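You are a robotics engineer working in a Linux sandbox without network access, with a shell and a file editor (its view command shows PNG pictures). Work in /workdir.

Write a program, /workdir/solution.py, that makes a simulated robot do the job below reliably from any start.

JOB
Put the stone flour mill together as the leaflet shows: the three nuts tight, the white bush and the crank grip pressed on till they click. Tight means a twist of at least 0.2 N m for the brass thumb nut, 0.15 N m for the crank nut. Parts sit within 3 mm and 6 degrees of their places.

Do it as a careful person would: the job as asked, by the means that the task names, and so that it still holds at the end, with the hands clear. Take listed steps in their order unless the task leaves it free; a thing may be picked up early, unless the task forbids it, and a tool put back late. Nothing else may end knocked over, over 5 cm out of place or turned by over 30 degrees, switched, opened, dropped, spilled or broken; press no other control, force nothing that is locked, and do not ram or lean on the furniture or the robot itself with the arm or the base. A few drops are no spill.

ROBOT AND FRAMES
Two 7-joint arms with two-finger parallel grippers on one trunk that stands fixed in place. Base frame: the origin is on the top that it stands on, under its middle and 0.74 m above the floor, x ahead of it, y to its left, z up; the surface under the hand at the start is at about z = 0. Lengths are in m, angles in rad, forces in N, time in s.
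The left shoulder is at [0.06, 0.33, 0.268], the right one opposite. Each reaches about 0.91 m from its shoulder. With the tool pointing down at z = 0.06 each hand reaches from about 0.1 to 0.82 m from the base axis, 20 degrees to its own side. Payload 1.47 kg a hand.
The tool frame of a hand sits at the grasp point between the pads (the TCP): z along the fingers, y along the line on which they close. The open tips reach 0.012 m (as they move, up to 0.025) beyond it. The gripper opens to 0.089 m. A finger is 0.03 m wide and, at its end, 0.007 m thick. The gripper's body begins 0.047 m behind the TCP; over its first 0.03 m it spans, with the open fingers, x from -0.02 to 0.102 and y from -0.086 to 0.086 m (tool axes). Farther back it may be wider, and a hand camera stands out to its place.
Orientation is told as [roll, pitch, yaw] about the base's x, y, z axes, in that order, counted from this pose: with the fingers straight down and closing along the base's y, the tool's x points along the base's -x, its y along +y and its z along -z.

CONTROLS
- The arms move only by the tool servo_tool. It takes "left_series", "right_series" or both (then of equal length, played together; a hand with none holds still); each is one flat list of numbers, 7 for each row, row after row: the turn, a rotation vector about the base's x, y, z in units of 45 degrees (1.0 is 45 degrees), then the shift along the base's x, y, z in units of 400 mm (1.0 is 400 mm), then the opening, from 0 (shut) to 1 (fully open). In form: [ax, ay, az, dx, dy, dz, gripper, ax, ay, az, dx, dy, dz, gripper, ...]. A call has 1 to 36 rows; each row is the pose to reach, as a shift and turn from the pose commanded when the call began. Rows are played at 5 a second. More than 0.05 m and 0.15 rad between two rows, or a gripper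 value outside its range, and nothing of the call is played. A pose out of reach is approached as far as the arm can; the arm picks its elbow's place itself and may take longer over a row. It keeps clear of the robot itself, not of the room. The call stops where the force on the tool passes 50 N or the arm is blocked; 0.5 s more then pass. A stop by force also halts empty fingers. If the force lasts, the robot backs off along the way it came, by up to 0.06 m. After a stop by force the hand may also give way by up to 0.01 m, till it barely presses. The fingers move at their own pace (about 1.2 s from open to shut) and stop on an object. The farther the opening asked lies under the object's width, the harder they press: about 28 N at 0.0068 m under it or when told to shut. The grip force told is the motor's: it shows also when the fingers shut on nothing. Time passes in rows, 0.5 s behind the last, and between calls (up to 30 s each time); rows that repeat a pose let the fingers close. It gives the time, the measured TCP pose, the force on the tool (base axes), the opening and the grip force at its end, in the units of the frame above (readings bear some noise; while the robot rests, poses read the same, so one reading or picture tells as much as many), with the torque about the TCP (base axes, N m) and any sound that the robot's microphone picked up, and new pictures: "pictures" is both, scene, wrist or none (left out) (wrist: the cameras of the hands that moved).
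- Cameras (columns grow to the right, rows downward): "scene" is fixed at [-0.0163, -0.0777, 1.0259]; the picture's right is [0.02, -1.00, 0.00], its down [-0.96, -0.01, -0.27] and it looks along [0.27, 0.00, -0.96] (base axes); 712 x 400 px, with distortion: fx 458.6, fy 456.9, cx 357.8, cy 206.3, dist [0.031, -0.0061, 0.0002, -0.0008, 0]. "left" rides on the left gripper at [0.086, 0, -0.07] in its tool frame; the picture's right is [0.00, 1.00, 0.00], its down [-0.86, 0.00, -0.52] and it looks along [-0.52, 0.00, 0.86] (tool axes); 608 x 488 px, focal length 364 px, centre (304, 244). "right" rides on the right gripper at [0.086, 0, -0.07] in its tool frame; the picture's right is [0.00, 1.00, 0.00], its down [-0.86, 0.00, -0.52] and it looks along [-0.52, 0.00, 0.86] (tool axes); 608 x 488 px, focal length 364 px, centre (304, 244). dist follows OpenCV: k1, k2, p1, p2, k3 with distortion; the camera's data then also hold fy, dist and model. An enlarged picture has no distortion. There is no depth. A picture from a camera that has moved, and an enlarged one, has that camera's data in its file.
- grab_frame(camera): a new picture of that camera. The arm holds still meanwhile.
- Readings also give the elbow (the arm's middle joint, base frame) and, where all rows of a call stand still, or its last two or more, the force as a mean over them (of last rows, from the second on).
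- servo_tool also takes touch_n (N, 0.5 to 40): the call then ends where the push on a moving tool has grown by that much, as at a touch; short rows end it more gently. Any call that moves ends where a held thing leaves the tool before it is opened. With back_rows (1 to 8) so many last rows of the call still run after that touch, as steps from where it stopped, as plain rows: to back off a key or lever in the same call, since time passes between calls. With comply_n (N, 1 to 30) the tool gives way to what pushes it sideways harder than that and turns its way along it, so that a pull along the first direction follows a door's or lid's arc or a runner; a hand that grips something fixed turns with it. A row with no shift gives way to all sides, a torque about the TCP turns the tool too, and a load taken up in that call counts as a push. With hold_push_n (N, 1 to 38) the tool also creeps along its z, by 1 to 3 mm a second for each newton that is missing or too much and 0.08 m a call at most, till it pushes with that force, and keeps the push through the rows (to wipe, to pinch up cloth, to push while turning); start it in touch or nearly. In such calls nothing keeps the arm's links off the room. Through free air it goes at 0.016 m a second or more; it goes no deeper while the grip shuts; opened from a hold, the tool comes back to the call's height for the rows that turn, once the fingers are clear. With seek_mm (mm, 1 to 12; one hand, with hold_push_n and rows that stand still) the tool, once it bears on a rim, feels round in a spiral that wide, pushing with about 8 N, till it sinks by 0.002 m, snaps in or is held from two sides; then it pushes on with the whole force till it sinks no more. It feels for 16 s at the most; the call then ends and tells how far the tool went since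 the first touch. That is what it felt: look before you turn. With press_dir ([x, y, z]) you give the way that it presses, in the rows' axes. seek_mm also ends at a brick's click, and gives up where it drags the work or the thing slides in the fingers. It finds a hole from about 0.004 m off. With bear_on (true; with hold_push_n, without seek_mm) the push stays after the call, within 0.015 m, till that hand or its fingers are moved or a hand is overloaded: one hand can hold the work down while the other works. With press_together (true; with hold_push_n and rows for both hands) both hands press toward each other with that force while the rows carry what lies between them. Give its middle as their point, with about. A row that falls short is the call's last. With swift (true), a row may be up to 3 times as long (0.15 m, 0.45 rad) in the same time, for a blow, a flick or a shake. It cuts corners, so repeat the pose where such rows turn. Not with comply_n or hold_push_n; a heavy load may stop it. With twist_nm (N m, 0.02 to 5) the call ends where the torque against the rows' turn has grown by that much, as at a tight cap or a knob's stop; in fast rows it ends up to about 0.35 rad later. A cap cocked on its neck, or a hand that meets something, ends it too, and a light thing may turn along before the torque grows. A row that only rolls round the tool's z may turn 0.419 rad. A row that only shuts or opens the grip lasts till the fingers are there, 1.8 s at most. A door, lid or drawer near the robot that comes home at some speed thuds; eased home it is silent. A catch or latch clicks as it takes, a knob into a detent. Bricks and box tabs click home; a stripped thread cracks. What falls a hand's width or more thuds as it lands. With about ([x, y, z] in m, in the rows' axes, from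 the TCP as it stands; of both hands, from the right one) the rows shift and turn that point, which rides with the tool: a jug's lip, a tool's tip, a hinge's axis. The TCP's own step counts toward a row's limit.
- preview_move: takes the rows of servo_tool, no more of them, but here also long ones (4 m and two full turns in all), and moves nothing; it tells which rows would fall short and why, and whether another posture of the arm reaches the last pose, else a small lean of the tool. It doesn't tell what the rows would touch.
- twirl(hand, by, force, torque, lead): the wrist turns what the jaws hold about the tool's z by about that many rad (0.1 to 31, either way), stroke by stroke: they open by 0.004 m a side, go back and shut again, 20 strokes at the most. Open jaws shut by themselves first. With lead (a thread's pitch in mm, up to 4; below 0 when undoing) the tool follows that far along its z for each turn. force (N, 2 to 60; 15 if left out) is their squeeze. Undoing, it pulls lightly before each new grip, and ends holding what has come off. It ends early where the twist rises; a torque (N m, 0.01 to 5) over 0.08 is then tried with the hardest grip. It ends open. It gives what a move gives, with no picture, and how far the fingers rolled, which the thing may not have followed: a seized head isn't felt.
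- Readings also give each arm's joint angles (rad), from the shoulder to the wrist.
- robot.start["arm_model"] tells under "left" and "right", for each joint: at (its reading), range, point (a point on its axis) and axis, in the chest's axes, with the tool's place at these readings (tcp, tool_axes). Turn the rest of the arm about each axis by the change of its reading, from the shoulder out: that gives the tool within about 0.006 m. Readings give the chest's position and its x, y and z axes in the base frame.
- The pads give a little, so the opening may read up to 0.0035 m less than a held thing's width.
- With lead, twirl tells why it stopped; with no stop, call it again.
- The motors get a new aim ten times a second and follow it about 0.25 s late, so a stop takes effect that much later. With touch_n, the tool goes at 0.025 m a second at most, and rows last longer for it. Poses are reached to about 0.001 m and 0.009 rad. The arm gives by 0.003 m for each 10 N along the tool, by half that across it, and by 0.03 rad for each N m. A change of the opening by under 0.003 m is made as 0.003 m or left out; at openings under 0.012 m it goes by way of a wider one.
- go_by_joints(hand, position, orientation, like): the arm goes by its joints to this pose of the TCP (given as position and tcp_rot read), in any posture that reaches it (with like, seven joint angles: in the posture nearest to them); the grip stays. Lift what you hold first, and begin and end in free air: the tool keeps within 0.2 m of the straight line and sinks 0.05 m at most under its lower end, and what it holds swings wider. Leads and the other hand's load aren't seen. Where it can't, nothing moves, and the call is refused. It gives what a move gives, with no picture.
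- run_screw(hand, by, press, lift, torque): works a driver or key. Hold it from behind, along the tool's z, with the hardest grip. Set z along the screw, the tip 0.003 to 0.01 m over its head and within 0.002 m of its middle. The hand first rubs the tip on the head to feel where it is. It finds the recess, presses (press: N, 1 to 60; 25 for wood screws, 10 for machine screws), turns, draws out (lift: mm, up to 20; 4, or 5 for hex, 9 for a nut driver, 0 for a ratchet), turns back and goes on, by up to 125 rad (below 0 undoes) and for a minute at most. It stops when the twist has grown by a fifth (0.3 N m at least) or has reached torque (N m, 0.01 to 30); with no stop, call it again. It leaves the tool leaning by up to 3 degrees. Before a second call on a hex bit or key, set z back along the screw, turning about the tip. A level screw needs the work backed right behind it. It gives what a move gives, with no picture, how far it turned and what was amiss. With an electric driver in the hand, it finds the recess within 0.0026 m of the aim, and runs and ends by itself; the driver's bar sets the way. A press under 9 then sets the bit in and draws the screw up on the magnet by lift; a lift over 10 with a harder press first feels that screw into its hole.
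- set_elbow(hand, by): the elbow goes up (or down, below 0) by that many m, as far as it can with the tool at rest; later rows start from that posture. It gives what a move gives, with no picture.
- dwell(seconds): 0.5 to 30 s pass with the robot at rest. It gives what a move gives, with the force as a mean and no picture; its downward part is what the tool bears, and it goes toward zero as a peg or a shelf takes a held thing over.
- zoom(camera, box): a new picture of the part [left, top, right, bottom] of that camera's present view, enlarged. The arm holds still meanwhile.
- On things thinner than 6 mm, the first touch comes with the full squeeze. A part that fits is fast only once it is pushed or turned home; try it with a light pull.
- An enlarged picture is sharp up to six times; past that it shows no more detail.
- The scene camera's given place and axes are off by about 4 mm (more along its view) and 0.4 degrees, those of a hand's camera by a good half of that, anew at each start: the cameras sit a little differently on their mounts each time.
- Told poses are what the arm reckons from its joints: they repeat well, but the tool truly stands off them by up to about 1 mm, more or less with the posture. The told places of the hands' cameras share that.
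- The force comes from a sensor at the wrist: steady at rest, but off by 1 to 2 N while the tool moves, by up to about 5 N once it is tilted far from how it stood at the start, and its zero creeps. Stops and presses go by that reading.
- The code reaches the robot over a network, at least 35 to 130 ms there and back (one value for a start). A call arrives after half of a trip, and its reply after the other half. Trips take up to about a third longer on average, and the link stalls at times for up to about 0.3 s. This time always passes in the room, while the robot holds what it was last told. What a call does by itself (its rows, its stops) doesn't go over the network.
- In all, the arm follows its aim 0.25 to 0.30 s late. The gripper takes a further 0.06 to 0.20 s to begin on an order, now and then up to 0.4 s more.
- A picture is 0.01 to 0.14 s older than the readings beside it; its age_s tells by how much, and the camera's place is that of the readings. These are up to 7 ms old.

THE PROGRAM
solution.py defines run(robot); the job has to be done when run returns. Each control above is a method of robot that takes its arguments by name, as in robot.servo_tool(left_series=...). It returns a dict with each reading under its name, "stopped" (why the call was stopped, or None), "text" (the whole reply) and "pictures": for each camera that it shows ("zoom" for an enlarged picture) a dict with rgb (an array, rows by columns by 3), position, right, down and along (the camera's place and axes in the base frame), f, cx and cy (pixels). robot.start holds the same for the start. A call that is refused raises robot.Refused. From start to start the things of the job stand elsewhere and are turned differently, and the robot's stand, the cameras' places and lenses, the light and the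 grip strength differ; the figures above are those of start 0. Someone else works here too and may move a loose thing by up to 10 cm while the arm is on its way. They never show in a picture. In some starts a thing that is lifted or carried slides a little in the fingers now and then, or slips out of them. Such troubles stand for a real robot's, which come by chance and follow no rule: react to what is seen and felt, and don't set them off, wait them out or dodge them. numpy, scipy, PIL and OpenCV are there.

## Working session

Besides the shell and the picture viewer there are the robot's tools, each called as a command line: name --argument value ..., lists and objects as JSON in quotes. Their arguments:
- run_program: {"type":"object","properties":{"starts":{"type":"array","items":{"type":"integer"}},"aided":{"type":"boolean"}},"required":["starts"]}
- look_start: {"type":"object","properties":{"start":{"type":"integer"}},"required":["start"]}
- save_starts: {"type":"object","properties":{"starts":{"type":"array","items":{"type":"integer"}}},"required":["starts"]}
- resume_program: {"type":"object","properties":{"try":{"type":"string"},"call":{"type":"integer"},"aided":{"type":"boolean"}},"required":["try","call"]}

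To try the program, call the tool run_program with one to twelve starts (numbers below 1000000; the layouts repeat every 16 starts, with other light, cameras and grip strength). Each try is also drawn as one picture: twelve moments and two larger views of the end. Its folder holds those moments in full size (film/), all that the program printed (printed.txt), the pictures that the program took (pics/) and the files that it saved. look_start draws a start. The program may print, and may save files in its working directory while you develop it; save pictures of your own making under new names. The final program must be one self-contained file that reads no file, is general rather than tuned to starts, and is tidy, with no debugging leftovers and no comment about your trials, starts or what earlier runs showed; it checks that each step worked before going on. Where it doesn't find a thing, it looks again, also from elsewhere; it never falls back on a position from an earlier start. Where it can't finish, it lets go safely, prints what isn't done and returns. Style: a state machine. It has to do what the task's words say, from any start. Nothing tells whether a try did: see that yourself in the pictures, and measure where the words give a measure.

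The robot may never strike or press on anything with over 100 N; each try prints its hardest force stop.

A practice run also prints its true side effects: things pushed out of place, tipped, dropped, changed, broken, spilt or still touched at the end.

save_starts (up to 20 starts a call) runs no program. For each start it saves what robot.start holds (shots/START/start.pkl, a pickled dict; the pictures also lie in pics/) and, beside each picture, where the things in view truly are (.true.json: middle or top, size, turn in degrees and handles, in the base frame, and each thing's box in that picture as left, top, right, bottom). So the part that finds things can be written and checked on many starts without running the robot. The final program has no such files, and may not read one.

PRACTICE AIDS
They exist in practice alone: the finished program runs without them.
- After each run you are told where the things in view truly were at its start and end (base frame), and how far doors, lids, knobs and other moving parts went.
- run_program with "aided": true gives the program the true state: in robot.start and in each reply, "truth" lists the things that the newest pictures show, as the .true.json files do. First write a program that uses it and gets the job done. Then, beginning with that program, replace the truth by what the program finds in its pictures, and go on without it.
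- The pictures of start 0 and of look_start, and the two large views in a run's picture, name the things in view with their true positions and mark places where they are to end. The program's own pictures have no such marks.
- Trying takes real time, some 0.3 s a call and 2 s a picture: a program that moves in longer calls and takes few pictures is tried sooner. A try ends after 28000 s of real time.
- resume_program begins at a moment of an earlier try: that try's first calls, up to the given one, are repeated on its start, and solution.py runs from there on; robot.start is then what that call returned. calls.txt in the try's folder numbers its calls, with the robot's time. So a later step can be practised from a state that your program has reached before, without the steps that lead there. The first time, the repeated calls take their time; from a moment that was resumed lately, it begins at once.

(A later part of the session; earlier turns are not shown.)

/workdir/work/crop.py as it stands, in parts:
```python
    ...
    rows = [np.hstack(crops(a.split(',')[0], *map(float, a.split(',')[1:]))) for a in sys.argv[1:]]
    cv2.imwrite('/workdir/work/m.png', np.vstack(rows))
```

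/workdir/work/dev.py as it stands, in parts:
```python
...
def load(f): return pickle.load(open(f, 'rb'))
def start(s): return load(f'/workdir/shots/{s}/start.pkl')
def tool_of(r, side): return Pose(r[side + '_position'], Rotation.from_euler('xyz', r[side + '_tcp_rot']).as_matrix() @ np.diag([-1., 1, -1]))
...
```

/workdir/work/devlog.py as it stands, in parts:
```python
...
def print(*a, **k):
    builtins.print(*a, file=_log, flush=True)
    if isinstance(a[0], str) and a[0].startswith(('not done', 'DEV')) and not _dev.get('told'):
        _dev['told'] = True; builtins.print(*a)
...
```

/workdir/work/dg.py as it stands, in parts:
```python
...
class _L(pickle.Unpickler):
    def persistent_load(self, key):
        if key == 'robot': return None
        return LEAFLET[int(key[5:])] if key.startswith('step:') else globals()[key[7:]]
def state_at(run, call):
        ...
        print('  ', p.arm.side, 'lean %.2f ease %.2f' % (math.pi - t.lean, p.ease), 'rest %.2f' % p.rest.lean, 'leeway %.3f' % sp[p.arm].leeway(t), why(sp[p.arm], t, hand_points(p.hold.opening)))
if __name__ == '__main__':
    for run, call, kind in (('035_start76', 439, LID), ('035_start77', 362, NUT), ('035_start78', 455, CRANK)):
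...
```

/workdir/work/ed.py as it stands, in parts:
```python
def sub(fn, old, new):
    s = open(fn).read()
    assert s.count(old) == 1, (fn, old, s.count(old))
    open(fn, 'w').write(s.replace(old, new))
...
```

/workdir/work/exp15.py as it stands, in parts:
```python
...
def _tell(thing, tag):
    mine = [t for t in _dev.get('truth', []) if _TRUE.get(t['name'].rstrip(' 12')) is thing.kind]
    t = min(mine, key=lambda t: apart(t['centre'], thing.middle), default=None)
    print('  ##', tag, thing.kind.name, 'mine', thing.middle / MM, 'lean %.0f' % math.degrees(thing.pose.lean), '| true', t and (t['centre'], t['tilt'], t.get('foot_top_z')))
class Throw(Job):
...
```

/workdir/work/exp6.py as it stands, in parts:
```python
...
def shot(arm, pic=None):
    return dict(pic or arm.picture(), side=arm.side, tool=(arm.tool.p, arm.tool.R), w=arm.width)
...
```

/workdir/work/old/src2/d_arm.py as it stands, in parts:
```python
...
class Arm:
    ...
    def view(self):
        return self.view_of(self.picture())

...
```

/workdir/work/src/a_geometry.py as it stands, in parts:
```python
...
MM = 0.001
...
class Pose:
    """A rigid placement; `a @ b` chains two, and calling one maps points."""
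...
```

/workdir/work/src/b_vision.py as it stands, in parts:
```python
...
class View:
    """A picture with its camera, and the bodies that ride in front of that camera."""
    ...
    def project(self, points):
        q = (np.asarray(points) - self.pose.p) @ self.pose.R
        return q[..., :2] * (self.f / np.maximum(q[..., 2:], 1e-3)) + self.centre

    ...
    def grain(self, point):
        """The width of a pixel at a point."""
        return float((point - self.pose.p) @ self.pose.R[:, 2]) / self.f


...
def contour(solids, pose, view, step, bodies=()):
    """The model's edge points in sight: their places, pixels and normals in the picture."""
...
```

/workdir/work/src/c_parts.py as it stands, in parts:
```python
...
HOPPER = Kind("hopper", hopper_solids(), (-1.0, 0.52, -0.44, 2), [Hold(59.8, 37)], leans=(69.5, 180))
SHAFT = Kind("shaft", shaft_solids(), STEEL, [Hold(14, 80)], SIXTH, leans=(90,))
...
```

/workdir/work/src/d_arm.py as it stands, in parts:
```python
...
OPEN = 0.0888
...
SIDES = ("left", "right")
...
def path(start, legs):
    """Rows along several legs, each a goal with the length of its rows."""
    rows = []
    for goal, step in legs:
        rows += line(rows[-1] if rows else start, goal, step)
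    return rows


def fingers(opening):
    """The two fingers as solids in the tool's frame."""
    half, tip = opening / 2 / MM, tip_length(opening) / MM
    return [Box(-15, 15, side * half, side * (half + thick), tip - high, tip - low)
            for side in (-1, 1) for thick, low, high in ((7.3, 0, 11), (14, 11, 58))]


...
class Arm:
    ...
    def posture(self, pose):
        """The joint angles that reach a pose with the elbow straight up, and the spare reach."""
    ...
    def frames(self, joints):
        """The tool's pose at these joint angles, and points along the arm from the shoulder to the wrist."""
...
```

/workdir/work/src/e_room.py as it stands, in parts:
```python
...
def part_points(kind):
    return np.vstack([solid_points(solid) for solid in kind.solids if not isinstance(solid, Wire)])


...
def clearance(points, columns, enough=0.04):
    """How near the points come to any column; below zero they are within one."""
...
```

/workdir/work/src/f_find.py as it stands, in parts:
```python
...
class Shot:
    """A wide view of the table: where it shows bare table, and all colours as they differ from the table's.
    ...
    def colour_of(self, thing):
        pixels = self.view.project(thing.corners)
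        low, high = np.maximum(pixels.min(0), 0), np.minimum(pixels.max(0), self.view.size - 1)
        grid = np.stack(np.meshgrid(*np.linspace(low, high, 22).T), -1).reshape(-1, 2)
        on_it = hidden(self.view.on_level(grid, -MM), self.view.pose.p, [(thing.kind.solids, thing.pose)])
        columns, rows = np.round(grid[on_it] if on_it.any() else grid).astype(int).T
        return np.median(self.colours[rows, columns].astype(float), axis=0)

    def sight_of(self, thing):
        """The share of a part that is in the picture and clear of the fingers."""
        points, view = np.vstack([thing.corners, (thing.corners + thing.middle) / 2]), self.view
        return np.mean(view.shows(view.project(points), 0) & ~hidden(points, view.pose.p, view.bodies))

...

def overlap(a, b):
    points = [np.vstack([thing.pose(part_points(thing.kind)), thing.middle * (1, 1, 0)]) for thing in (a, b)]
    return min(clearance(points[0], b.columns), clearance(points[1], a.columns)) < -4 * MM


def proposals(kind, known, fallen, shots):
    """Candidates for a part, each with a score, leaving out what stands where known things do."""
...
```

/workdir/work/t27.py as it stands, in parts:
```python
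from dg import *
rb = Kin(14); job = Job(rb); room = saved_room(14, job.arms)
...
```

```bash
cd /workdir/work; cat src/d_arm.py
```

```text
# ---------------------------------------------------------------- the arms

OPEN = 0.0888
DOWN = np.diag([-1.0, 1.0, -1.0])
MOUNT = Pose((0.0855, 0.0, -0.0695), turned((0.0, -0.5436, 0.0)) @ about_z(math.pi / 2))
SIDES = ("left", "right")
UPPER_ARM, FOREARM, ELBOW_SET, WRIST, WRIST_OFFSET = 0.2977, 0.3512, 0.2225, 0.247, 0.076
LINK_RADIUS = 0.055


class Trouble(Exception):
    """A step did not go as it should; the state machine decides what comes next."""


def hand_pose(p, yaw, pitch=0.0):
    """A tool pose with the fingers down, pitched about the line on which they close."""
    return Pose(p, about_z(yaw) @ turned((0.0, pitch, 0.0)) @ DOWN)


def tip_length(opening):
    """How far the finger tips reach beyond the TCP."""
    return math.sqrt(0.055 ** 2 - (0.035465 - (OPEN - opening) / 2) ** 2) - 0.030


def line(start, goal, step=0.04, turn=0.13):
    """Rows from one pose straight to another."""
    swing = turn_of(goal.R @ start.R.T)
    count = max(1, math.ceil(np.linalg.norm(goal.p - start.p) / step), math.ceil(np.linalg.norm(swing) / turn))
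    return [Pose(start.p + (goal.p - start.p) * share, turned(swing * share) @ start.R)
            for share in np.arange(1, count + 1) / count]


def path(start, legs):
    """Rows along several legs, each a goal with the length of its rows."""
    rows = []
    for goal, step in legs:
        rows += line(rows[-1] if rows else start, goal, step)
    return rows


def fingers(opening):
    """The two fingers as solids in the tool's frame."""
    half, tip = opening / 2 / MM, tip_length(opening) / MM
    return [Box(-15, 15, side * half, side * (half + thick), tip - high, tip - low)
            for side in (-1, 1) for thick, low, high in ((7.3, 0, 11), (14, 11, 58))]


def hand_body(opening):
    """The rest of the gripper, its camera and the wrist as solids in the tool's frame."""
    half, tip = opening / 2 / MM, tip_length(opening) / MM
    knuckle = min(86, half + 50)
    return [Box(-19, 19, -half - 25, half + 25, -70, tip - 58), Box(-27, 27, -50, 50, -100, -47),
            Box(-19, 19, -knuckle, knuckle, -100, -min(35 + 0.6 * half, 58)), Box(-38, 38, -50, 50, -160, -100),
            Box(27, 103, -17, 17, -100, -62), Box(-56, -35, -25, 25, -118, -78), Box(-46, 46, -46, 46, -300, -160)]


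def finger_lines(opening):
    """The straight edges of the fingers that their own camera sees."""
    half, tip = opening / 2 / MM, tip_length(opening) / MM - 1.25
    lines = []
    for s in (-1, 1):
        lines += [[(-10, s * half, tip), (10, s * half, tip)],
                  [(-14, s * half, tip - 5), (-14, s * half, tip - 32)],
                  [(15, s * (half + 6.95), tip - 5), (15, s * (half + 6.95), tip - 16)]]
    return [Wire(points, closed=False) for points in lines]


def camera_mount(pictures):
    """How a camera sits on its hand, from where its pictures show the open fingers."""
    freedom = Freedom((8 * MM,) * 3, (5 * MM,) * 3 + (0.003,) * 3, pivot=MOUNT.p)
    mounts = [fit_model(finger_lines(OPEN), Pose(), [View(picture, MOUNT)], freedom).pose.inverse for picture in pictures]
    shift = np.median([mount.p for mount in mounts], axis=0)
    return min(mounts, key=lambda mount: np.linalg.norm(mount.p - shift)) @ MOUNT


class Arm:
    """One arm: its latest readings, the pose it was last told, what it holds, and its camera."""

    def __init__(self, robot, side):
        self.robot, self.side = robot, side
        self.sign = 1 if side == "left" else -1
        self.model = {name: np.array(value, float) for name, value in robot.start["arm_model"][side].items()}
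        self.chest = np.array(robot.start["chest position"], float)
        self.shoulder = self.chest + self.model["point"][0]
        self.parking = hand_pose(self.shoulder * (1, 1, 0) + (0.02, self.sign * 0.42, 0.35), -self.sign * TURN / 4)
        self.mount, self.lens, self.grey = MOUNT, robot.start["pictures"][side], None
        self.opening = OPEN
        self.load = self.in_hand = self.retreat = None
        self.clicks = 0
        self.note(robot.start)
        self.aim = self.tool

    def note(self, reply):
        def reading(name):
            return np.array(reply[f"{self.side}_{name}"], float)

        self.tool = Pose(reading("position"), Rotation.from_euler("xyz", reading("tcp_rot")).as_matrix() @ DOWN)
        self.force, self.joints = reading("wrist_force"), reading("joint angles")
        self.width, self.squeeze = float(reading("gripper_width")), float(reading("gripper_force"))
        self.clicks += any(sound in str(reply.get("heard")) for sound in ("snap", "click"))
        self.reply = reply
        if self.load:
            self.load.pose = self.tool @ self.in_hand

    @property
    def spine(self):
        """Points along the arm from its foot to its wrist."""
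        return np.vstack([np.linspace(self.shoulder * (1, 1, 0), self.shoulder, 9), self.frames(self.joints)[1]])

    # -- posture

    def posture(self, pose):
        """The joint angles that reach a pose with the elbow straight up, and the spare reach."""
        hub, z = pose((0.0, 0.0, -WRIST)) - self.shoulder, pose.R[:, 2]
        forearm = unit(hub * (1, 1, 0))
        for _ in range(6):
            offset = unit(forearm - (forearm @ z) * z)
            x, y, up = hub - WRIST_OFFSET * offset
            bearing, out = math.atan2(y, x), math.hypot(x, y)
            span = math.hypot(out, up)
            bend = (UPPER_ARM ** 2 + span ** 2 - FOREARM ** 2) / (2 * UPPER_ARM * span)
            upper = math.atan2(up, out) + math.acos(min(max(bend, -1), 1))
            fore = math.atan2(up - UPPER_ARM * math.sin(upper), out - UPPER_ARM * math.cos(upper)) - ELBOW_SET
            forearm = np.array([math.cos(fore) * math.cos(bearing), math.cos(fore) * math.sin(bearing), math.sin(fore)])
        across = np.array([-math.sin(bearing), math.cos(bearing), 0.0])
        roll = angle_about(forearm, across, cross(forearm, z))
        wind = angle_about(z, offset, pose.R[:, 0])
        joints = np.array([-self.sign * bearing, 1.392 - upper, 0.0, 0.1815 + upper - fore, -self.sign * roll,
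                           math.acos(min(max(forearm @ z, -1), 1)), -self.sign * wind])
        return joints, UPPER_ARM + FOREARM - 5 * MM - span

    def frames(self, joints):
        """The tool's pose at these joint angles, and points along the arm from the shoulder to the wrist."""
        pose, points = Pose(self.chest), []
        for point, R in zip(self.model["point"], turned(self.model["axis"] * (joints - self.model["at"])[:, None])):
            points.append(pose(point))
            pose = pose @ Pose(point - R @ point, R)
        links = np.vstack([np.linspace(points[a], points[b], 6)[1:] for a, b in ((1, 3), (3, 4))])
        return pose @ Pose(self.model["tcp"], self.model["tool_axes"].T), links

    def swing(self, start, goal):
        """What the arm passes through when its joints turn evenly from one posture to another."""
        count = 3 + int(np.abs(goal - start) @ (20, 15, 10, 15, 8, 8, 3))
        return [self.frames(joints) for joints in np.linspace(start, goal, count)]

    def wound(self, pose, angle):
        """A pose with the fingers down, turned till the last joint stands at this angle."""
        return pose.spun(self.sign * (angle - self.posture(pose)[0][6]))

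    def within_reach(self, pose):
        inward = unit((self.shoulder - pose.p) * (1, 1, 0))
        for _ in range(60):
            if self.posture(pose)[1] >= 0.008:
                break
            pose = pose.shifted(0.004 * inward)
        return pose

    # -- motion

    def series(self, rows):
        values, turn = [], np.zeros(3)
        for pose in rows:
            short = turn_of(pose.R @ self.aim.R.T)
            turn = short if np.linalg.norm(short - turn) < math.pi else short - TURN * unit(short)
            values += [*turn / (math.pi / 4), *(pose.p - self.aim.p) / 0.4, min(max(self.opening / OPEN, 0.0), 1.0)]
        return [float(value) for value in values]

    def servo(self, rows, **options):
        self.note(self.robot.servo_tool(**{f"{self.side}_series": self.series(rows)}, pictures="none", **options))

    def arrived(self, goal):
        """Tells whether the tool got to where it was sent, and keeps track of the pose it was told."""
        off, twist, load = self.tool.p - goal.p, turn_of(self.tool.R @ goal.R.T), np.linalg.norm(self.force)
        there = np.linalg.norm(off) < (4 + 0.4 * load) * MM and np.linalg.norm(twist) < 0.04
        there, trust = there and not self.reply["stopped"], 0.15 * (load < 4)
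        self.aim = Pose(goal.p + trust * off, turned(trust * twist) @ goal.R) if there else self.tool
        return there

    def play(self, rows, **options):
        """Plays rows and tells whether all of them were reached."""
        while rows:
            now, rows = rows[:36], rows[36:]
            self.servo(now, **options)
            if not self.arrived(now[-1]):
                return False
        return True

    def move(self, goal, step=0.04, **options):
        return self.play(line(self.aim, goal, step), **options)

    def roll(self, angle, step=0.4, **options):
        """Turns the tool clockwise about its own axis, once the jaws are at their opening."""
        angles = np.linspace(0, angle, 1 + math.ceil(abs(angle) / step))
        return self.play([self.aim @ flat(0, 0, yaw=part) for part in angles], **options)

    def wind_to(self, angle):
        """Rolls till the last joint stands at this angle, counted clockwise."""
        return self.roll(angle + self.sign * self.joints[6])

    def set_opening(self, opening):
        self.opening = opening
        self.play([self.aim])

    def shut_on(self, width):
        """Shuts the jaws, and makes sure that they hold something of this width."""
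        self.set_opening(0.0)
        if self.squeeze < 20:
            self.play([self.aim] * 3)
        if abs(self.width - width) > 2.5 * MM:
            raise Trouble(f"the jaws closed to {self.width / MM:.0f} mm")

    def swing_to(self, goal, joints):
        """Goes by the joints to a pose and posture, or else along the same way in rows."""
        orientation = Rotation.from_matrix(goal.R @ DOWN).as_euler("xyz")
        try:
            self.note(self.robot.go_by_joints(hand=self.side, position=goal.p.tolist(),
                                              orientation=orientation.tolist(), like=joints.tolist()))
        except self.robot.Refused:
            stops = [tool for tool, _ in self.swing(self.joints, joints)[1:-1]] + [goal]
            return self.play(path(self.aim, [(stop, 0.04) for stop in stops]))
        return self.arrived(goal)

    def twirl(self, by, torque):
        """Screws on what lies between the jaws, and tells whether the torque was reached."""
        self.note(self.robot.twirl(hand=self.side, by=by, torque=torque, lead=THREAD / MM))
        self.aim, self.opening = self.tool, self.width
        return "torque" in str(self.reply["stopped"])

    def back_off(self):
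        """Opens the jaws a little and goes back to the free pose that the tool came from."""
        goal, self.retreat, self.opening = self.retreat, None, min(self.width + 0.016, OPEN)
        self.play([self.aim] + line(self.aim, Pose(goal.p, self.aim.R), 0.012))

    def lean(self, force):
        """Presses straight down till something clicks, making up for the arm's give."""
        outward, start = unit((self.aim.p - self.shoulder) * (1, 1, 0)), self.aim
        clicks = self.clicks
        for _ in range(16):
            more = min(force + 2 - self.force[2], 4)
            goal = self.aim.shifted(MM * (0.12 * self.force * (1, 1, 0) - more * (0.45 * UP + 0.2 * outward)))
            self.servo([goal])
            self.aim = self.tool if self.reply["stopped"] else goal
            sunk = start.p[2] - self.tool.p[2]
            if self.clicks > clicks or self.reply["stopped"] or self.force[2] > force or sunk > 6 * MM:
                break
        self.move(start, 4 * MM)

    def haul(self, shift):
        """Drags a heavy thing over the table with part of its weight taken off, and then eases off."""
        start, end = self.aim, self.aim.raised(3 * MM).shifted(shift + 5 * MM * unit(shift))
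        self.servo(path(start, [(start.raised(3 * MM), MM), (end, 4 * MM)]))
        self.aim = self.tool if self.reply["stopped"] else end
        self.move(Pose((*self.tool.p[:2], start.p[2]), start.R), 3 * MM)

    # -- the camera

    def view_of(self, picture, tool=None):
        tool = tool or self.tool
        return View(picture, tool @ self.mount, [(fingers(self.width), tool)])

    def shots(self, pictures):
        """Shots from wide pictures, each with the tool's pose and the robot's links.
        The first ones also tell how the camera sits and how it shows the table."""
        if self.grey is None:
            self.mount = camera_mount([picture for picture, _, _ in pictures])
            self.grey = table_grey([self.view_of(picture) for picture, _, _ in pictures])
        return [Shot(self.view_of(picture, tool), self.grey, links) for picture, tool, links in pictures]

    def picture(self):
        return self.robot.grab_frame(camera=self.side)["pictures"][self.side]

    def close_view(self, points, margin=4 * MM):
        """An enlarged picture that takes in the given points."""
        whole = self.view_of(self.lens)
        size = whole.size.astype(float)
        pixels = np.clip(whole.project(points), 0, size)
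        span = np.ptp(pixels, axis=0) + 2 * margin / abs(whole.grain(np.mean(points, axis=0)))
        half = size / 2 * np.clip((span / size).max(), 1 / 6, 1.0)
        middle = np.clip((pixels.min(0) + pixels.max(0)) / 2, half, size - half)
        box = [int(round(value)) for value in (*(middle - half), *(middle + half))]
        return self.view_of(self.robot.zoom(camera=self.side, box=box)["pictures"]["zoom"])
```

```bash
cd /workdir/work; cat fake.py | head -60; cat t30.py | head -30; cat src/e_room.py
```

```text
from sv import *
class Kin:
    """Kinematic stand-in: plays rows perfectly."""
    class Refused(Exception): pass
    def __init__(self, s):
        self.start = start(s); self.state = dict(self.start); self.t = 0.0; self.calls = 0
        self.arms = {side: Arm(self, side) for side in SIDES}; self.widths = None; self.log = []
    def put(self, side, pose, width=None, joints=None):
        a = self.arms[side]; j, reach = a.posture(pose)
        if joints is not None: j = np.array(joints)
        elif abs(self.state[side + '_joint angles'][2]) > 0.01:
            j0 = np.array(self.state[side + '_joint angles'])
            def miss(q): t = a.frames(q)[0]; return np.r_[t.p - pose.p, turn_of(t.R @ pose.R.T), 0.003 * (q - j0)]
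            j = least_squares(miss, j0).x
        if joints is None and np.abs(j - self.state[side + '_joint angles'])[6] > 6: print('      ?? wind jump')
        if reach < 0 or abs(j[6]) > 3.0: print('      ?? limit', side, pose.p, j, reach)
        self.state[side + '_position'] = pose.p; self.state[side + '_tcp_rot'] = Rotation.from_matrix(pose.R @ DOWN).as_euler('xyz')
        self.state[side + '_joint angles'] = j
        if width is not None: self.state[side + '_gripper_width'] = width
    def reply(self, **more):
        self.calls += 1
        return {**self.state, 't': self.t, 'stopped': None, **more}
    def servo_tool(self, left_series=None, right_series=None, **o):
        side = 'left' if left_series else 'right'; rows = np.reshape(left_series or right_series, (-1, 7))
        pose = tool_of(self.state, side); last = rows[-1]
        prev = np.zeros(7)
        for r in rows:
            assert np.linalg.norm(r[3:6] - prev[3:6]) * 0.4 <= 0.0501, 'long row'
            prev = r
        self.t += 0.2 * len(rows) + 0.7; assert len(rows) <= 36
        self.put(side, Pose(pose.p + 0.4 * last[3:6], turned(last[:3] * math.pi / 4) @ pose.R), max(last[6] * OPEN, self.widths or 0))
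        return self.reply()
    def go_by_joints(self, hand, position, orientation, like):
        self.t += 1 + 1.0 * np.abs(np.array(like) - self.state[hand + '_joint angles']).max()
        self.put(hand, Pose(position, Rotation.from_euler('xyz', orientation).as_matrix() @ DOWN), joints=like)
        return self.reply()
    def grab_frame(self, camera): return self.reply(pictures=self.start['pictures'])
    def dwell(self, seconds): return self.reply()
from drylib import *
from dg import show
rb = Kin(0); job = Dry(rb); job.room = room = saved_room(0, job.arms); pl = job.planner = Planner(room)
step = step_of(SHAFT); thing = next(t for t in room.loose if t.kind is SHAFT)
room.things = [room.base, thing]
for at, yaw in (((0.45, -0.2, 0), 0), ((0.45, -0.2, 0), 2), ((0.35, 0.3, 0), 4)):
    thing.pose = resting(SHAFT, about_z(yaw) @ turned((0, math.pi / 2, 0))).shifted(at)
    show(job, thing, 3)
    for i in range(3):
        e = pl.toward(thing, spins(room.seat(step, BASE), step.period), step)
        print('toward', e and (e.goal.p, e.rest.lean, e.ease, bool(e.step)))
        if not e or e.step: break
        e.thing.pose = settled(e.thing.kind, e.goal)


# ---------------------------------------------------------------- the room

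def skin(box, gap):
    """Points on the faces of a box."""
    axes = [np.linspace(a, b, math.ceil((b - a) / gap) + 1) for a, b in zip(box.low, box.high)]
    points = np.array(np.meshgrid(*axes)).reshape(3, -1).T
    return points[(np.isclose(points, box.low) | np.isclose(points, box.high)).any(axis=1)]


@functools.lru_cache(maxsize=None)
def hand_skin(millimetres):
    opening = millimetres * MM
    return np.vstack([skin(box, 8 * MM) for box in fingers(opening)]
                     + [skin(box, max(12 * MM, -0.2 * box.high[2])) for box in hand_body(opening)])


def hand_points(opening):
    """Points all over the fingers, the gripper, its camera and the wrist."""
    return hand_skin(round(min(max(opening, 0.0), OPEN) / MM))


def swept_points(opening):
    """The same for a hand that turns all the way round."""
    points = hand_points(opening)
    return np.vstack([points[i % 7::7] @ about_z(i * TURN / 16) for i in range(16)])


@functools.lru_cache(maxsize=None)
def solid_points(solid):
    if isinstance(solid, Lathe):
        return np.vstack([solid.at + level(arc(r, count=17), z) for r, z in solid.profile])
    return np.vstack([along(level(solid.loops[0], z), 6 * MM)[0] for z in (solid.low[2], solid.high[2])])


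@functools.lru_cache(maxsize=None)
def part_points(kind):
    return np.vstack([solid_points(solid) for solid in kind.solids if not isinstance(solid, Wire)])


def column(x, y, top, radius=0.0, half=None, yaw=0.0):
    """An upright obstacle: a round one, or an oblong one of these half sizes."""
    return (x, y, math.cos(yaw), math.sin(yaw), *(half or (0.0, 0.0)), radius, top)


def columns_of(solids, pose):
    for solid in solids:
        middle, half = pose((solid.low + solid.high) / 2), (solid.high - solid.low) / 2
        top = middle[2] + np.abs(pose.R[2]) @ half
        if isinstance(solid, Lathe) and abs(pose.R[2, 2]) > 0.95:
            yield column(*middle[:2], top, half[0])
        elif not isinstance(solid, Wire):
            level_axis = np.abs(pose.R[2]).argmin()
            yaw = math.atan2(pose.R[1, level_axis], pose.R[0, level_axis])
            yield column(*middle[:2], top, half=tuple((np.abs(about_z(-yaw) @ pose.R) @ half)[:2]), yaw=yaw)


def gaps(points, columns):
    """For each point and column, how far the point is beside it and how far above it."""
    x, y, c, s, a, b, radius, top = np.asarray(columns, np.float32).T
    points = np.asarray(points, np.float32)
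    dx, dy = points[:, :1] - x, points[:, 1:2] - y
    u, v = np.abs(c * dx + s * dy) - a, np.abs(c * dy - s * dx) - b
    beside = np.hypot(np.maximum(u, 0), np.maximum(v, 0)) + np.minimum(np.maximum(u, v), 0) - radius
    return beside, points[:, 2:] - top


def clearance(points, columns, enough=0.04):
    """How near the points come to any column; below zero they are within one."""
    low, high = points.min(axis=0), points.max(axis=0)
    beside, above = gaps([(*(low + high)[:2] / 2, low[2])], columns)
    near = (beside[0] < apart(low, high) / 2 + enough) & (above[0] < enough)
    if not near.any():
        return enough
    columns = np.asarray(columns)[near]
    beside, above = gaps(points[points[:, 2] < columns[:, 7].max() + enough], columns)
    gap = np.hypot(np.maximum(beside, 0), np.maximum(above, 0)) + np.minimum(np.maximum(beside, above), 0)
    return min(float(gap.min()), enough)


TRUNK = [column(0, 0, 0.05, 0.058), column(-0.022, 0, 0.118, half=(0.1, 0.03)), column(-0.03, 0, 1.0, 0.045)]


def foot_of(arm):
    return column(*arm.shoulder[:2], 0.34, 0.066)


@dataclass(eq=False)
class Thing:
    """A part on the table, in a hand or, with its step, on the mill. A stray one may lie any way up."""
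    kind: Kind
    pose: Pose
    step: Step = None
    fast: bool = False
    stray: bool = False

    @property
    def middle(self):
        return self.pose(self.kind.middle)

    @property
    def corners(self):
        return self.pose(self.kind.corners)

    @property
    def top(self):
        return self.corners[:, 2].max()

    @property
    def period(self):
        """The turn about the vertical after which it looks the same; none if it always does."""
        return self.kind.period if abs(self.pose.R[2, 2]) > 0.9 else TURN

    @property
    def columns(self):
        return list(columns_of(self.kind.solids, self.pose))


class Room:
    """What is known to stand within the arms' reach, the spots seen to be table, the poses that an arm failed
    to get to, and the parts that were not where they were thought to be."""

    def __init__(self, arms):
        self.arms = arms
        self.things, self.clutter, self.holder, self.denied, self.doubts = [], [], [], [], []
        self.floor = np.zeros((0, 3))

    def other(self, arm):
        return self.arms[1 - self.arms.index(arm)]

    @property
    def mill(self):
        return [thing for thing in self.things if thing.step or thing.kind is BASE]

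    @property
    def loose(self):
        return [thing for thing in self.things if not thing.step and thing.kind is not BASE]

    @property
    def movable(self):
        """The loose parts that can be put aside; the shaft only stands in its holder."""
        return [thing for thing in self.loose if thing.kind is not SHAFT or thing.pose.lean > 0.5]

    @property
    def base(self):
        return self.fitted(BASE)

    def fitted(self, kind):
        return next(thing for thing in self.mill if thing.kind is kind)

    @property
    def fixed(self):
        """What is not to be moved, as columns."""
        return [*TRUNK, *self.clutter, *self.holder]

    @property
    def missing(self):
        kit = collections.Counter([BASE] + [step.kind for step in LEAFLET])
        return list((kit - collections.Counter(thing.kind for thing in self.things)).elements())

    def add(self, things, shots):
        for thing in things:
            if thing.kind is BASE:
                thing.pose = lettered_way(thing, shots)
            elif thing.kind is HOLDER:
                self.holder, thing = thing.columns[:1], Thing(SHAFT, thing.pose.raised(5 * MM))
            self.things.append(thing)

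    def done(self, step):
        return next((thing for thing in self.things if thing.step is step), None)

    def seat(self, step, mate=None):
        """Where a step's part comes to rest, going by the part it ends on or by another mate."""
        frame = self.fitted(mate or step.onto).pose
        home = flat(*frame(step.at * (1, 1, 0))[:2], step.at[2], frame.yaw)
        return drawn_out(home, step.proud) if step.kind is DRAWER else home.raised(step.proud)

    def move_mill(self, pose):
        before, after = (flat(*each.p[:2], yaw=each.yaw) for each in (self.base.pose, pose))
        for thing in self.mill:
            thing.pose = after @ before.inverse @ thing.pose

    def bodies(self, around):
        """The parts that may hide some of this one."""
        return [(thing.kind.solids, thing.pose) for thing in self.things
                if around.kind.solids[0] not in thing.kind.solids and apart(thing.middle, around.middle) < 0.2]


class Space:
    """What one arm has to keep clear of, with the other arm parked or at a given pose."""

    def __init__(self, room, arm, without=(), other_tool=None):
        self.room, self.arm, other = room, arm, room.other(arm)
        tool, links = other.frames(other.posture(other_tool or other.parking)[0])
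        columns = [*room.fixed, foot_of(other), *columns_of(fingers(0.05) + hand_body(0.05), tool),
                   *(column(x, y, z + LINK_RADIUS, LINK_RADIUS) for x, y, z in links),
                   *(piece for thing in room.things if thing not in without for piece in thing.columns)]
        self.for_links, self.for_hand = np.array(columns), np.array(columns + [foot_of(arm)])
        self.housing = other.shoulder + (0.025, 0, 0)

    def leeway(self, tool):
        """How far the gripper and its camera are from the zone that the robot keeps free round the other shoulder."""
        return min(apart(point, self.housing) - radius + np.interp(point[2], (0.13, 0.25, 0.4), (0.04, 0.0, -0.02))
                   for point, radius in ((tool((0, 0, -0.06)), 0.18), (tool(MOUNT.p), 0.145)))

    def lifted(self, pose, height):
        """A pose raised to a height, and moved over as far as it takes for the arm to get there."""
        pose = pose.raised(max(0.0, height - pose.p[2]))
        for _ in range(3):
            away = unit((pose.p - self.housing) * (1, 1, 0))
            pose = self.arm.within_reach(pose.shifted(away * 1.2 * max(0.012 - self.leeway(pose), 0.0)))
        return pose

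    def gap(self, tool, links, points):
        return min(clearance(tool(points), self.for_hand), clearance(links, self.for_links, 0.1) - LINK_RADIUS,
                   self.leeway(tool) + 0.012)

    def comfort(self, tool):
        """How far the arm is from its limits at a pose: above zero it gets there, from one on with room to spare."""
        joints, reach = self.arm.posture(tool)
        wrist = tool((0.0, 0.0, -WRIST))
        if any(arm is self.arm and apart(pose.p, tool.p) < 0.02 and pose.angle_to(tool) < 0.3
               for arm, pose in self.room.denied):
            return -1.0
        return min((2.75 - max(abs(joints[4]), abs(joints[6]))) / 0.6, (3.15 - joints[3]) / 0.1, (reach - 0.008) / 0.04,
                   (joints[5] - 0.05 - 0.3 * min(abs(joints[4]), 1)) / 0.15, self.leeway(tool) / 0.03,
                   *((apart(wrist, arm.shoulder) - 0.185) / 0.04 for arm in self.room.arms))

    def ease(self, tool, points, rise=0.06):
        """Like comfort, for a hand that comes down to a pose and has to pass what stands there."""
        comfort = min(self.comfort(tool), self.comfort(tool.raised(rise)))
        if comfort < 0:
            return comfort
        links = self.arm.frames(self.arm.posture(tool)[0])[1]
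        over_table = tool(points[points[:, 2] < -0.03])[:, 2].min()
        room = (min(self.gap(tool, links, points), over_table) - 3 * MM) / 0.012
        return min(comfort, room, 1.0) + 0.04 * (min(comfort, 3) + min(room, 3)) * (room > 0)

    def passage(self, start, goal, points, margin):
        """The stops (pose and joints) within a clear swing between two postures, close enough to follow it;
        None if it isn't clear. The margin is a function of the tool's place."""
        frames = self.arm.swing(start, goal)
        if any(self.gap(tool, links, points) < margin(tool.p) or tool(points)[:, 2].min() < 0.02 for tool, links in frames):
            return None
        places = np.array([tool.p for tool, _ in frames])
        bulge = np.linalg.norm(places - np.linspace(places[0], places[-1], len(places)), axis=1).max()
        sag = min(places[0, 2], places[-1, 2]) - places[:, 2].min()
        legs = math.ceil(math.sqrt(max(bulge / 0.16, sag / 0.035, 1.0)))
        return [(self.arm.frames(joints)[0], joints) for joints in np.linspace(start, goal, legs + 1)[1:-1]]

    def ways(self, goal):
        """The stops of ways to above a goal: straight across and ever higher, and then with a detour."""
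        arm = self.arm

        def ends(height):
            return [self.lifted(pose, height) for pose in (arm.aim, goal)]

        yield from map(ends, np.arange(0.06, 0.42, 0.02))
        for height in (0.3, 0.38, 0.2):
            (first, last), detours = ends(height), []
            for out, bearing, end in itertools.product((0.33, 0.45), np.arange(-1.6, 1.7, 0.4), (first, last)):
                stop = hand_pose(arm.shoulder * (1, 1, 0) + about_z(bearing) @ (out, 0, height), 0.0)
                detours.append(arm.wound(stop, arm.posture(end)[0][6]))
            detours.sort(key=lambda stop: apart(stop.p, first.p) + apart(stop.p, last.p))
            yield from ([first, stop, last] for stop in detours if self.comfort(stop) > 0)

    def route(self, goal, points):
        """The pose to rise to and the stops to swing through, on a way with room to spare or else a narrow one."""
        arm = self.arm
        here, plain = min(self.gap(*arm.frames(arm.joints), points), 0.005), arm.posture(arm.tool)[0]
        for margin in (lambda place: 0.018, lambda place: min(0.005, here - 2 * MM + 0.1 * apart(place, arm.tool.p))):
            for stops in self.ways(goal):
                postures, swings = [arm.posture(stop)[0] for stop in stops], []
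                postures[0] = arm.joints + wrap(postures[0] - plain)
                for start, end, stop in zip(postures, postures[1:], stops[1:]):
                    between = self.passage(start, end, points, margin)
                    if between is None:
                        break
                    swings += [*between, (stop, end)]
                else:
                    return stops[0], swings
        return None
```

```bash
cd /workdir/work; cat sv.py | head -40; ls /workdir/shots | tr '\n' ' '; ls /workdir/runs/036_start9/pics | grep -v json | sort -n | tail -n 40 | tr '\n' ' '; grep -n "SURVEY" /workdir/runs/036_start9/log.txt | tail -5; tail -n 42 /workdir/runs/036_start9/calls.txt | cut -c1-100 | head -12
```

```text
from dev import *
from bundle import rundir
def mounts(s):
    fn = f'/workdir/work/cache/mounts{s}.pkl'
    if not os.path.exists(fn):
        os.makedirs('/workdir/work/cache', exist_ok=True)
        pics = load(rundir(s) + '/survey.pkl')
        m = {side: camera_mount([p for p in pics if p['side'] == side]) for side in SIDES}
        pickle.dump({k: (v.p, v.R) for k, v in m.items()}, open(fn, 'wb'))
    return {k: Pose(*v) for k, v in load(fn).items()}
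def survey_views(s):
    m = mounts(s)
    return [View(p, Pose(*p['tool']) @ m[p['side']], [(fingers(p['w']), Pose(*p['tool']))]) for p in load(rundir(s) + '/survey.pkl') if p['side'] != 'scene']
def truths(s):
    out = []
    for f in glob.glob(f'/workdir/shots/{s}/pics/*.true.json'):
        for t in json.load(open(f))['things']:
            if not any(t['name'] == o['name'] and t['centre'] == o['centre'] for o in out): out.append(t)
    return out
def survey_shots(s):
    vs = survey_views(s)
    greys = [table_grey(vs[k::2]) for k in (0, 1)]
    return [Shot(v, greys[i % 2]) for i, v in enumerate(vs)]
class FakeRobot:
    def __init__(self, s): self.start = start(s)
NAMES = {'mill base': BASE, 'flour drawer': DRAWER, 'cork pad': CORK, 'bed stone': BED, 'stone spring': SPRING, 'runner stone': RUNNER, 'stone casing': CASING, 'mill pillar': PILLAR, 'mill bridge': BRIDGE,
         'grain hopper': HOPPER, 'hopper lid': LID, 'drive shaft': SHAFT, 'mill crank': CRANK, 'crank washer': WASHER, 'brass thumb nut': NUT, 'shaft bush': BUSH, 'crank nut': CRANK_NUT, 'crank grip': GRIP}
def survey_shots(s):
    vs = survey_views(s); rb = FakeRobot(s); arms = [Arm(rb, side) for side in SIDES]
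    greys = [table_grey(vs[k::2]) for k in (0, 1)]
    out = []
    for i, v in enumerate(vs):
        links = [np.linspace(a.shoulder * (1, 1, 0), a.shoulder, 9) for a in arms]
        a = arms[i % 2]; links.append(a.frames(a.posture(v.bodies[0][1])[0])[1][:5])
        out.append(Shot(v, greys[i % 2], np.vstack(links)))
    return out
KINDS = {k.name: k for k in list(globals().values()) if isinstance(k, Kind)}
def room_of(s):
    rb = FakeRobot(s); room = Room([Arm(rb, side) for side in SIDES])
    room.things = [Thing(KINDS[n], Pose(p, R)) for n, p, R in load(f'/workdir/work/cache/found{s}.pkl')]
0 1 10 11 12 13 14 15 2 3 4 5 6 7 8 9 474_left.png 476_left.png 478_left.png 480_left.png 482_left.png 484_left.png 486_left.png 489_left.png 491_left.png 493_left.png 495_left.png 497_left.png 499_left.png 501_left.png 503_left.png 505_left.png 508_right.png 510_right.png 512_right.png 514_right.png 517_right.png 519_right.png 521_right.png 523_right.png 525_right.png 527_right.png 529_right.png 531_right.png 533_right.png 535_right.png 537_right.png 539_right.png 542_left.png 545_left.png 547_left.png 549_left.png 551_left.png 553_left.png 555_left.png 557_left.png 230:SURVEY  [call 277 t 465 real 597]
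294:SURVEY  [call 353 t 596 real 746]
335:SURVEY  [call 404 t 684 real 853]
357:SURVEY  [call 439 t 741 real 920]
379:SURVEY  [call 472 t 789 real 976]
466 780.0 s grab_frame
467 781.7 s go_by_joints
468 781.8 s grab_frame
469 785.8 s go_by_joints
470 785.9 s grab_frame
471 788.6 s go_by_joints
472 788.7 s grab_frame
473 792.7 s servo_tool
474 792.8 s grab_frame
475 795.6 s go_by_joints
476 795.7 s grab_frame
477 799.6 s go_by_joints
```

```bash
cd /workdir/work; cat > rs.py <<'EOF'
"""re-survey from saved pictures"""
from dg import *
import json
def shots_of(run, first, last, job):
    s = int(run.split('start')[1]); st = start(s % 16); shots = []
    for f in sorted(glob.glob('/workdir/runs/%s/pics/*.json' % run), key=lambda f: int(f.split('/')[-1].split('_')[0])):
        n, side = f.split('/')[-1][:-5].split('_')[:2]
        if side not in SIDES or not first <= int(n) <= last: continue
        c = json.load(open(f)); arm = job.arms[SIDES.index(side)]
        cam = lambda c: Pose(np.array(c['position']), np.column_stack([c['right'], c['down'], c['along']]))
        told = tool_of(st, side).inverse @ cam(st['pictures'][side])
        tool = cam(c) @ told.inverse; U, _, V = np.linalg.svd(tool.R); tool = Pose(tool.p, U @ V)
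        c['rgb'] = cv2.imread(f[:-5] + '.png')[:, :, ::-1]
        links = [np.linspace(a.shoulder * (1, 1, 0), a.shoulder, 9) for a in job.arms] + [arm.frames(arm.posture(tool)[0])[1]]
        shots.append(Shot(View(c, tool @ arm.mount, [(fingers(OPEN), tool)]), arm.grey, np.vstack(links)))
    return shots
def explain(thing, shots):
    kind = thing.kind
    near = sorted((shot for shot in shots if shot.sight_of(thing) > 0.4), key=lambda shot: np.linalg.norm(thing.middle - shot.view.pose.p) - shot.sight_of(thing))[:4]
    return [np.round((s.colour_of(thing) - kind.colour) / kind.shades, 1).tolist() for s in near]
def ranking(job, kind, shots, n=6, known=None):
    known = [t for t in job.room.things if t.kind is not kind] if known is None else known
    out = sorted(proposals(kind, known, True, shots), key=lambda p: -p[0])
    for score, t in out[:n]: print('  %.2f' % score, t.kind.name, (t.middle / MM).round(), 'lean %.0f' % math.degrees(t.pose.lean), explain(t, shots))
    return out
def overlay(things, shots, half=0.07):
    rows = []
    for t in things:
        near = sorted((shot for shot in shots if shot.sight_of(t) > 0.4), key=lambda shot: np.linalg.norm(t.middle - shot.view.pose.p) - shot.sight_of(t))[:4]; row = []
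        for s in near:
            v = s.view; u0, v0 = v.project(t.middle); r = half / v.grain(t.middle); k = 150 / r
            M = np.array([[k, 0, 150 - k * u0], [0, k, 150 - k * v0]])
            im = cv2.warpAffine(v.rgb[:, :, ::-1], M, (300, 300), flags=cv2.INTER_CUBIC)
            for p in contour(t.kind.solids, t.pose, v, 3 * MM)[1]: cv2.circle(im, tuple(int(round(x)) for x in M @ (*p, 1)), 1, (0, 0, 255), -1)
            row.append(im)
        rows.append(np.hstack(row + [np.zeros((300, 300, 3), np.uint8)] * (4 - len(row))))
    cv2.imwrite('/workdir/work/m.png', np.vstack(rows))
if __name__ == '__main__':
    show_these = []
    for run, call, a, b, kind in (('036_start9', 400, 473, 505, HOPPER), ('036_start12', 40, 152, 185, HOPPER), ('036_start7', 250, 388, 421, SHAFT)):
        fs = sorted(glob.glob('/workdir/runs/%s/states/*.pkl' % run), key=lambda f: float(os.path.basename(f).split('_')[0]))
        job = _L(open(fs[-1], 'rb')).load()[0]
        shots = shots_of(run, a, b, job); print(run, len(shots))
        out = ranking(job, kind, shots)
EOF
sed -i 's/^from dg import \*/from dg import *\nfrom dg import _L/' rs.py; sed -i "s/return LEAFLET\[int(key\[5:\])\] if key.startswith('step:') else globals()\[key\[7:\]\]/return LEAFLET[int(key[5:])] if key.startswith('step:') else globals().get(key[7:], Job)/" dg.py; python3 rs.py
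```

```text
036_start9 16
  0.62 hopper [360. 150.  28.] lean 0 [[0.7, -0.6, 0.3], [0.8, -0.6, 0.3], [1.0, -0.6, 0.4], [0.9, -1.1, 0.7]]
  0.51 hopper [362. 150.  28.] lean 180 [[0.7, -0.5, 0.3], [0.6, -0.5, 0.2], [0.7, -0.6, 0.3], [0.8, -0.7, 0.2]]
  0.47 hopper [370. 148.  28.] lean 0 [[0.8, -0.7, 0.4], [0.9, -0.8, 0.4], [1.1, -0.9, 0.7], [1.0, -0.8, 0.4]]
  0.28 hopper [378. 147.  28.] lean 180 [[1.0, -0.8, 0.4], [1.0, -0.8, 0.4], [1.0, -0.8, 0.5], [0.9, -0.8, 0.4]]
  0.27 hopper [-40. 232.  28.] lean 0 [[1.2, -3.1, 2.9], [1.2, -3.1, 2.9]]
  0.26 hopper [-40. 222.  25.] lean 69 [[1.2, -3.2, 2.9], [1.2, -3.2, 2.9], [1.2, -3.4, 3.2]]
036_start12 15
  0.35 hopper [284. 792.  28.] lean 0 [[2.3, -4.0, 3.8]]
  0.32 hopper [266. 716.  28.] lean 0 [[2.3, -4.0, 3.8], [2.4, -3.9, 3.8], [-0.2, -3.9, 3.8]]
  0.31 hopper [350. 710.  28.] lean 0 [[2.7, -4.0, 3.8], [2.3, -3.9, 3.8]]
  0.29 hopper [328. 604.  25.] lean 69 [[1.5, -3.3, 3.2], [2.0, -3.3, 3.2], [1.1, -2.9, 2.8], [0.9, -2.7, 2.5]]
  0.29 hopper [292. 806.  28.] lean 0 [[2.4, -4.0, 3.8]]
  0.28 hopper [332. 608.  28.] lean 0 [[1.5, -3.2, 3.1], [2.0, -3.2, 3.1], [1.2, -3.2, 3.1], [1.1, -2.9, 2.7]]
036_start7 13
  1.02 shaft in its holder [450. -65.  60.] lean 0 [[0.3, 0.0, -0.0], [0.2, 0.2, -0.3], [0.1, 0.2, -0.3], [0.5, 0.1, -0.1]]
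  0.61 shaft [504. -93.  57.] lean 0 [[-0.8, -0.1, 0.1], [0.2, 0.0, 0.1], [0.2, -0.1, 0.1], [0.2, 1.4, -1.1]]
  0.56 shaft [332. 393.  57.] lean 0 [[0.1, -0.1, 0.1], [0.6, -0.0, 0.1]]
  0.56 shaft in its holder [324. 469.  60.] lean 0 [[-0.9, -0.4, 0.5], [0.6, -0.2, 0.3]]
  0.53 shaft [-37. 672.   7.] lean 90 [[-0.1, 1.1, -1.0]]
  0.48 shaft [480. -90.  57.] lean 0 [[-0.5, -0.0, 0.0], [-0.5, 7.4, -7.7], [0.1, 1.4, -1.2], [0.4, 1.5, -1.2]]
```

```bash
cd /workdir/work; grep -nE "errand|thrown" /workdir/runs/036_start12/log.txt | cut -c1-150 | tail -3;  grep -n "thing hopper" /workdir/runs/036_start12/log.txt | head -2; grep -n "thing hopper" /workdir/runs/036_start9/log.txt | head -1; grep -n "thing shaft" /workdir/runs/036_start7/log.txt | head -1; cat > t31.py <<'EOF'
from rs import *
rows = []
for run, a, b, at in (('036_start9', 473, 505, (0.36, 0.15)), ('036_start12', 152, 185, (0.47, -0.02)), ('036_start7', 388, 421, (0.45, -0.07))):
    fs = sorted(glob.glob('/workdir/runs/%s/states/*.pkl' % run), key=lambda f: float(os.path.basename(f).split('_')[0]))
    job = _L(open(fs[-1], 'rb')).load()[0] if False else None
EOF
python3 - <<'EOF'
import cv2
ims=[cv2.imread('/workdir/runs/036_start%d/film.png'%s) for s in (9,12,7)]
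print(ims[0].shape)
EOF
ls /workdir/runs/036_start12/film | tr '\n' ' '
```

```text
31:hopper: could not put it on a free spot of the table: thrown
14:    thing hopper       [ 454.5  -123.69   28.  ] yaw 0 lean 0.00
14:    thing hopper       [388.09 152.93  28.  ] yaw -0 lean 0.00
15:    thing shaft        [448.5  -67.46  62.85] yaw 9 lean 0.00
(1000, 1280, 3)
00_0s.png 01_20s.png 02_39s.png 03_75s.png 04_95s.png 05_115s.png 06_139s.png 07_166s.png 08_198s.png 09_241s.png 10_286s.png 11_325s.png 
```

```bash
cd /workdir/work; python3 - <<'EOF'
import cv2, glob, numpy as np
ims=[cv2.imread(sorted(glob.glob('/workdir/runs/036_start%d/film/*.png'%s))[-1]) for s in (9,12,7,10)]
print(ims[0].shape)
cv2.imwrite('m.png', np.vstack([np.hstack(ims[:2]), np.hstack(ims[2:])]))
EOF
```

```text
(400, 640, 3)
```

View /workdir/work/m.png

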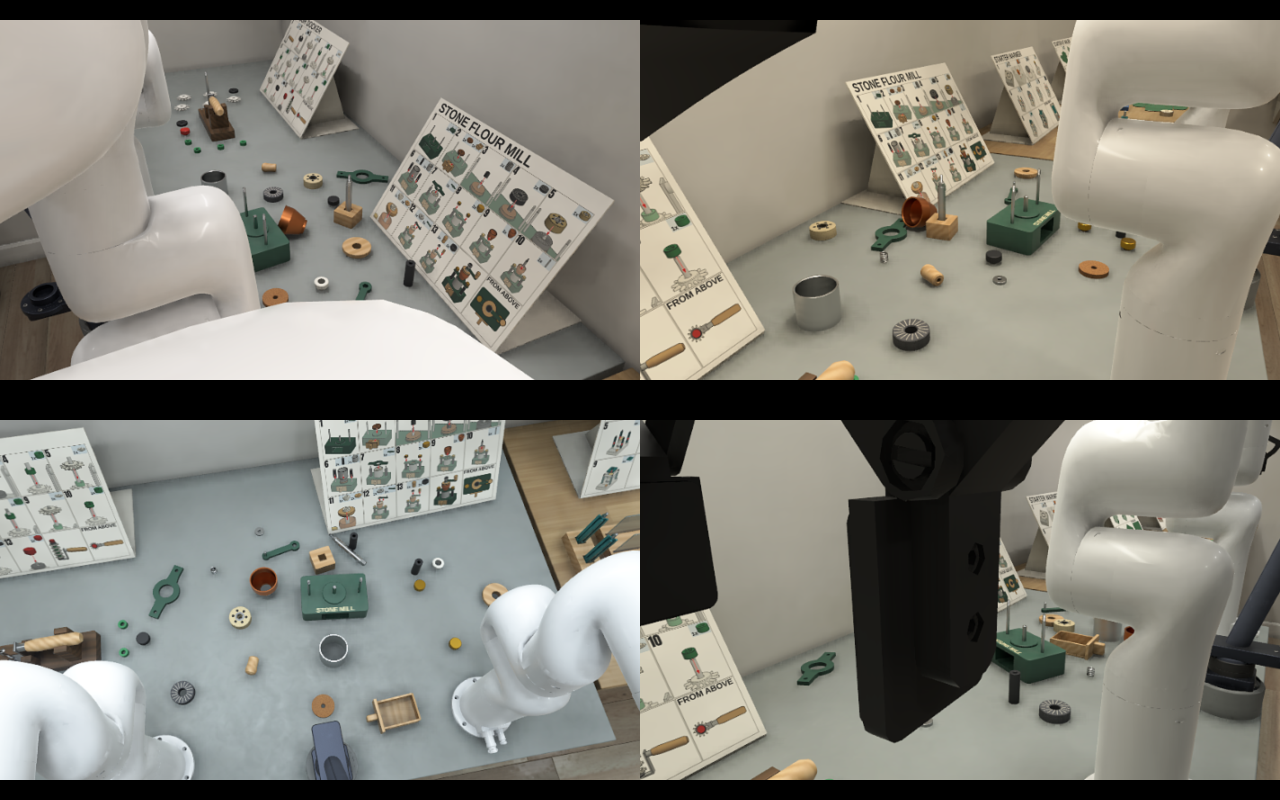

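```bash
cd /workdir/work; cp -r src old/src9; cat ed.py; cat > p6.py <<'EOF'
from ed import *
sub(F, '''def overlap(a, b):
    points = [np.vstack([thing.pose(part_points(thing.kind)), thing.middle * (1, 1, 0)]) for thing in (a, b)]
    return min(clearance(points[0], b.columns), clearance(points[1], a.columns)) < -4 * MM
''', '''def overlap(a, b):
    """Whether two things would have to share their ground."""
    hulls = [cv2.convexHull(np.float32(thing.pose(part_points(thing.kind))[:, :2] / MM)) for thing in (a, b)]
    return cv2.intersectConvexConvex(*hulls)[0] > 0.2 * min(map(cv2.contourArea, hulls))
''')
EOF
python3 p6.py; cat > t31.py <<'EOF'
from rs import *
def last_job(run):
    fs = sorted(glob.glob('/workdir/runs/%s/states/*.pkl' % run), key=lambda f: float(os.path.basename(f).split('_')[0]))
    return _L(open(fs[-1], 'rb')).load()[0]
if __name__ == '__main__':
    tops = []
    for run, a, b, kind in (('036_start9', 473, 505, HOPPER), ('036_start12', 152, 185, HOPPER), ('036_start7', 388, 421, SHAFT), ('036_start14', 514, 547, SHAFT)):
        job = last_job(run); shots = shots_of(run, a, b, job); print(run, len(shots))
        out = ranking(job, kind, shots, 4)
        overlay([t for _, t in out[:2]], shots); tops.append(cv2.imread('m.png'))
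    cv2.imwrite('m.png', cv2.resize(np.vstack([np.hstack([t[:300], t[300:]]) for t in tops]), None, fx=0.7, fy=0.7, interpolation=cv2.INTER_AREA))
EOF
python3 t31.py
```

```text
def sub(fn, old, new):
    s = open(fn).read()
    assert s.count(old) == 1, (fn, old, s.count(old))
    open(fn, 'w').write(s.replace(old, new))
def between(fn, a, b, new):
    s = open(fn).read()
    i = s.index(a); j = s.index(b, i) if b else len(s)
    open(fn, 'w').write(s[:i] + new + s[j:])
A, B, C, D, E, F, G, H = ('/workdir/work/src/%s.py' % n for n in 'a_geometry b_vision c_parts d_arm e_room f_find g_plan h_job'.split())Traceback (most recent call last):
  File "/workdir/work/t31.py", line 8, in <module>
    job = last_job(run); shots = shots_of(run, a, b, job); print(run, len(shots))
  File "/workdir/work/t31.py", line 4, in last_job
    return _L(open(fs[-1], 'rb')).load()[0]
           ^^
NameError: name '_L' is not defined
```

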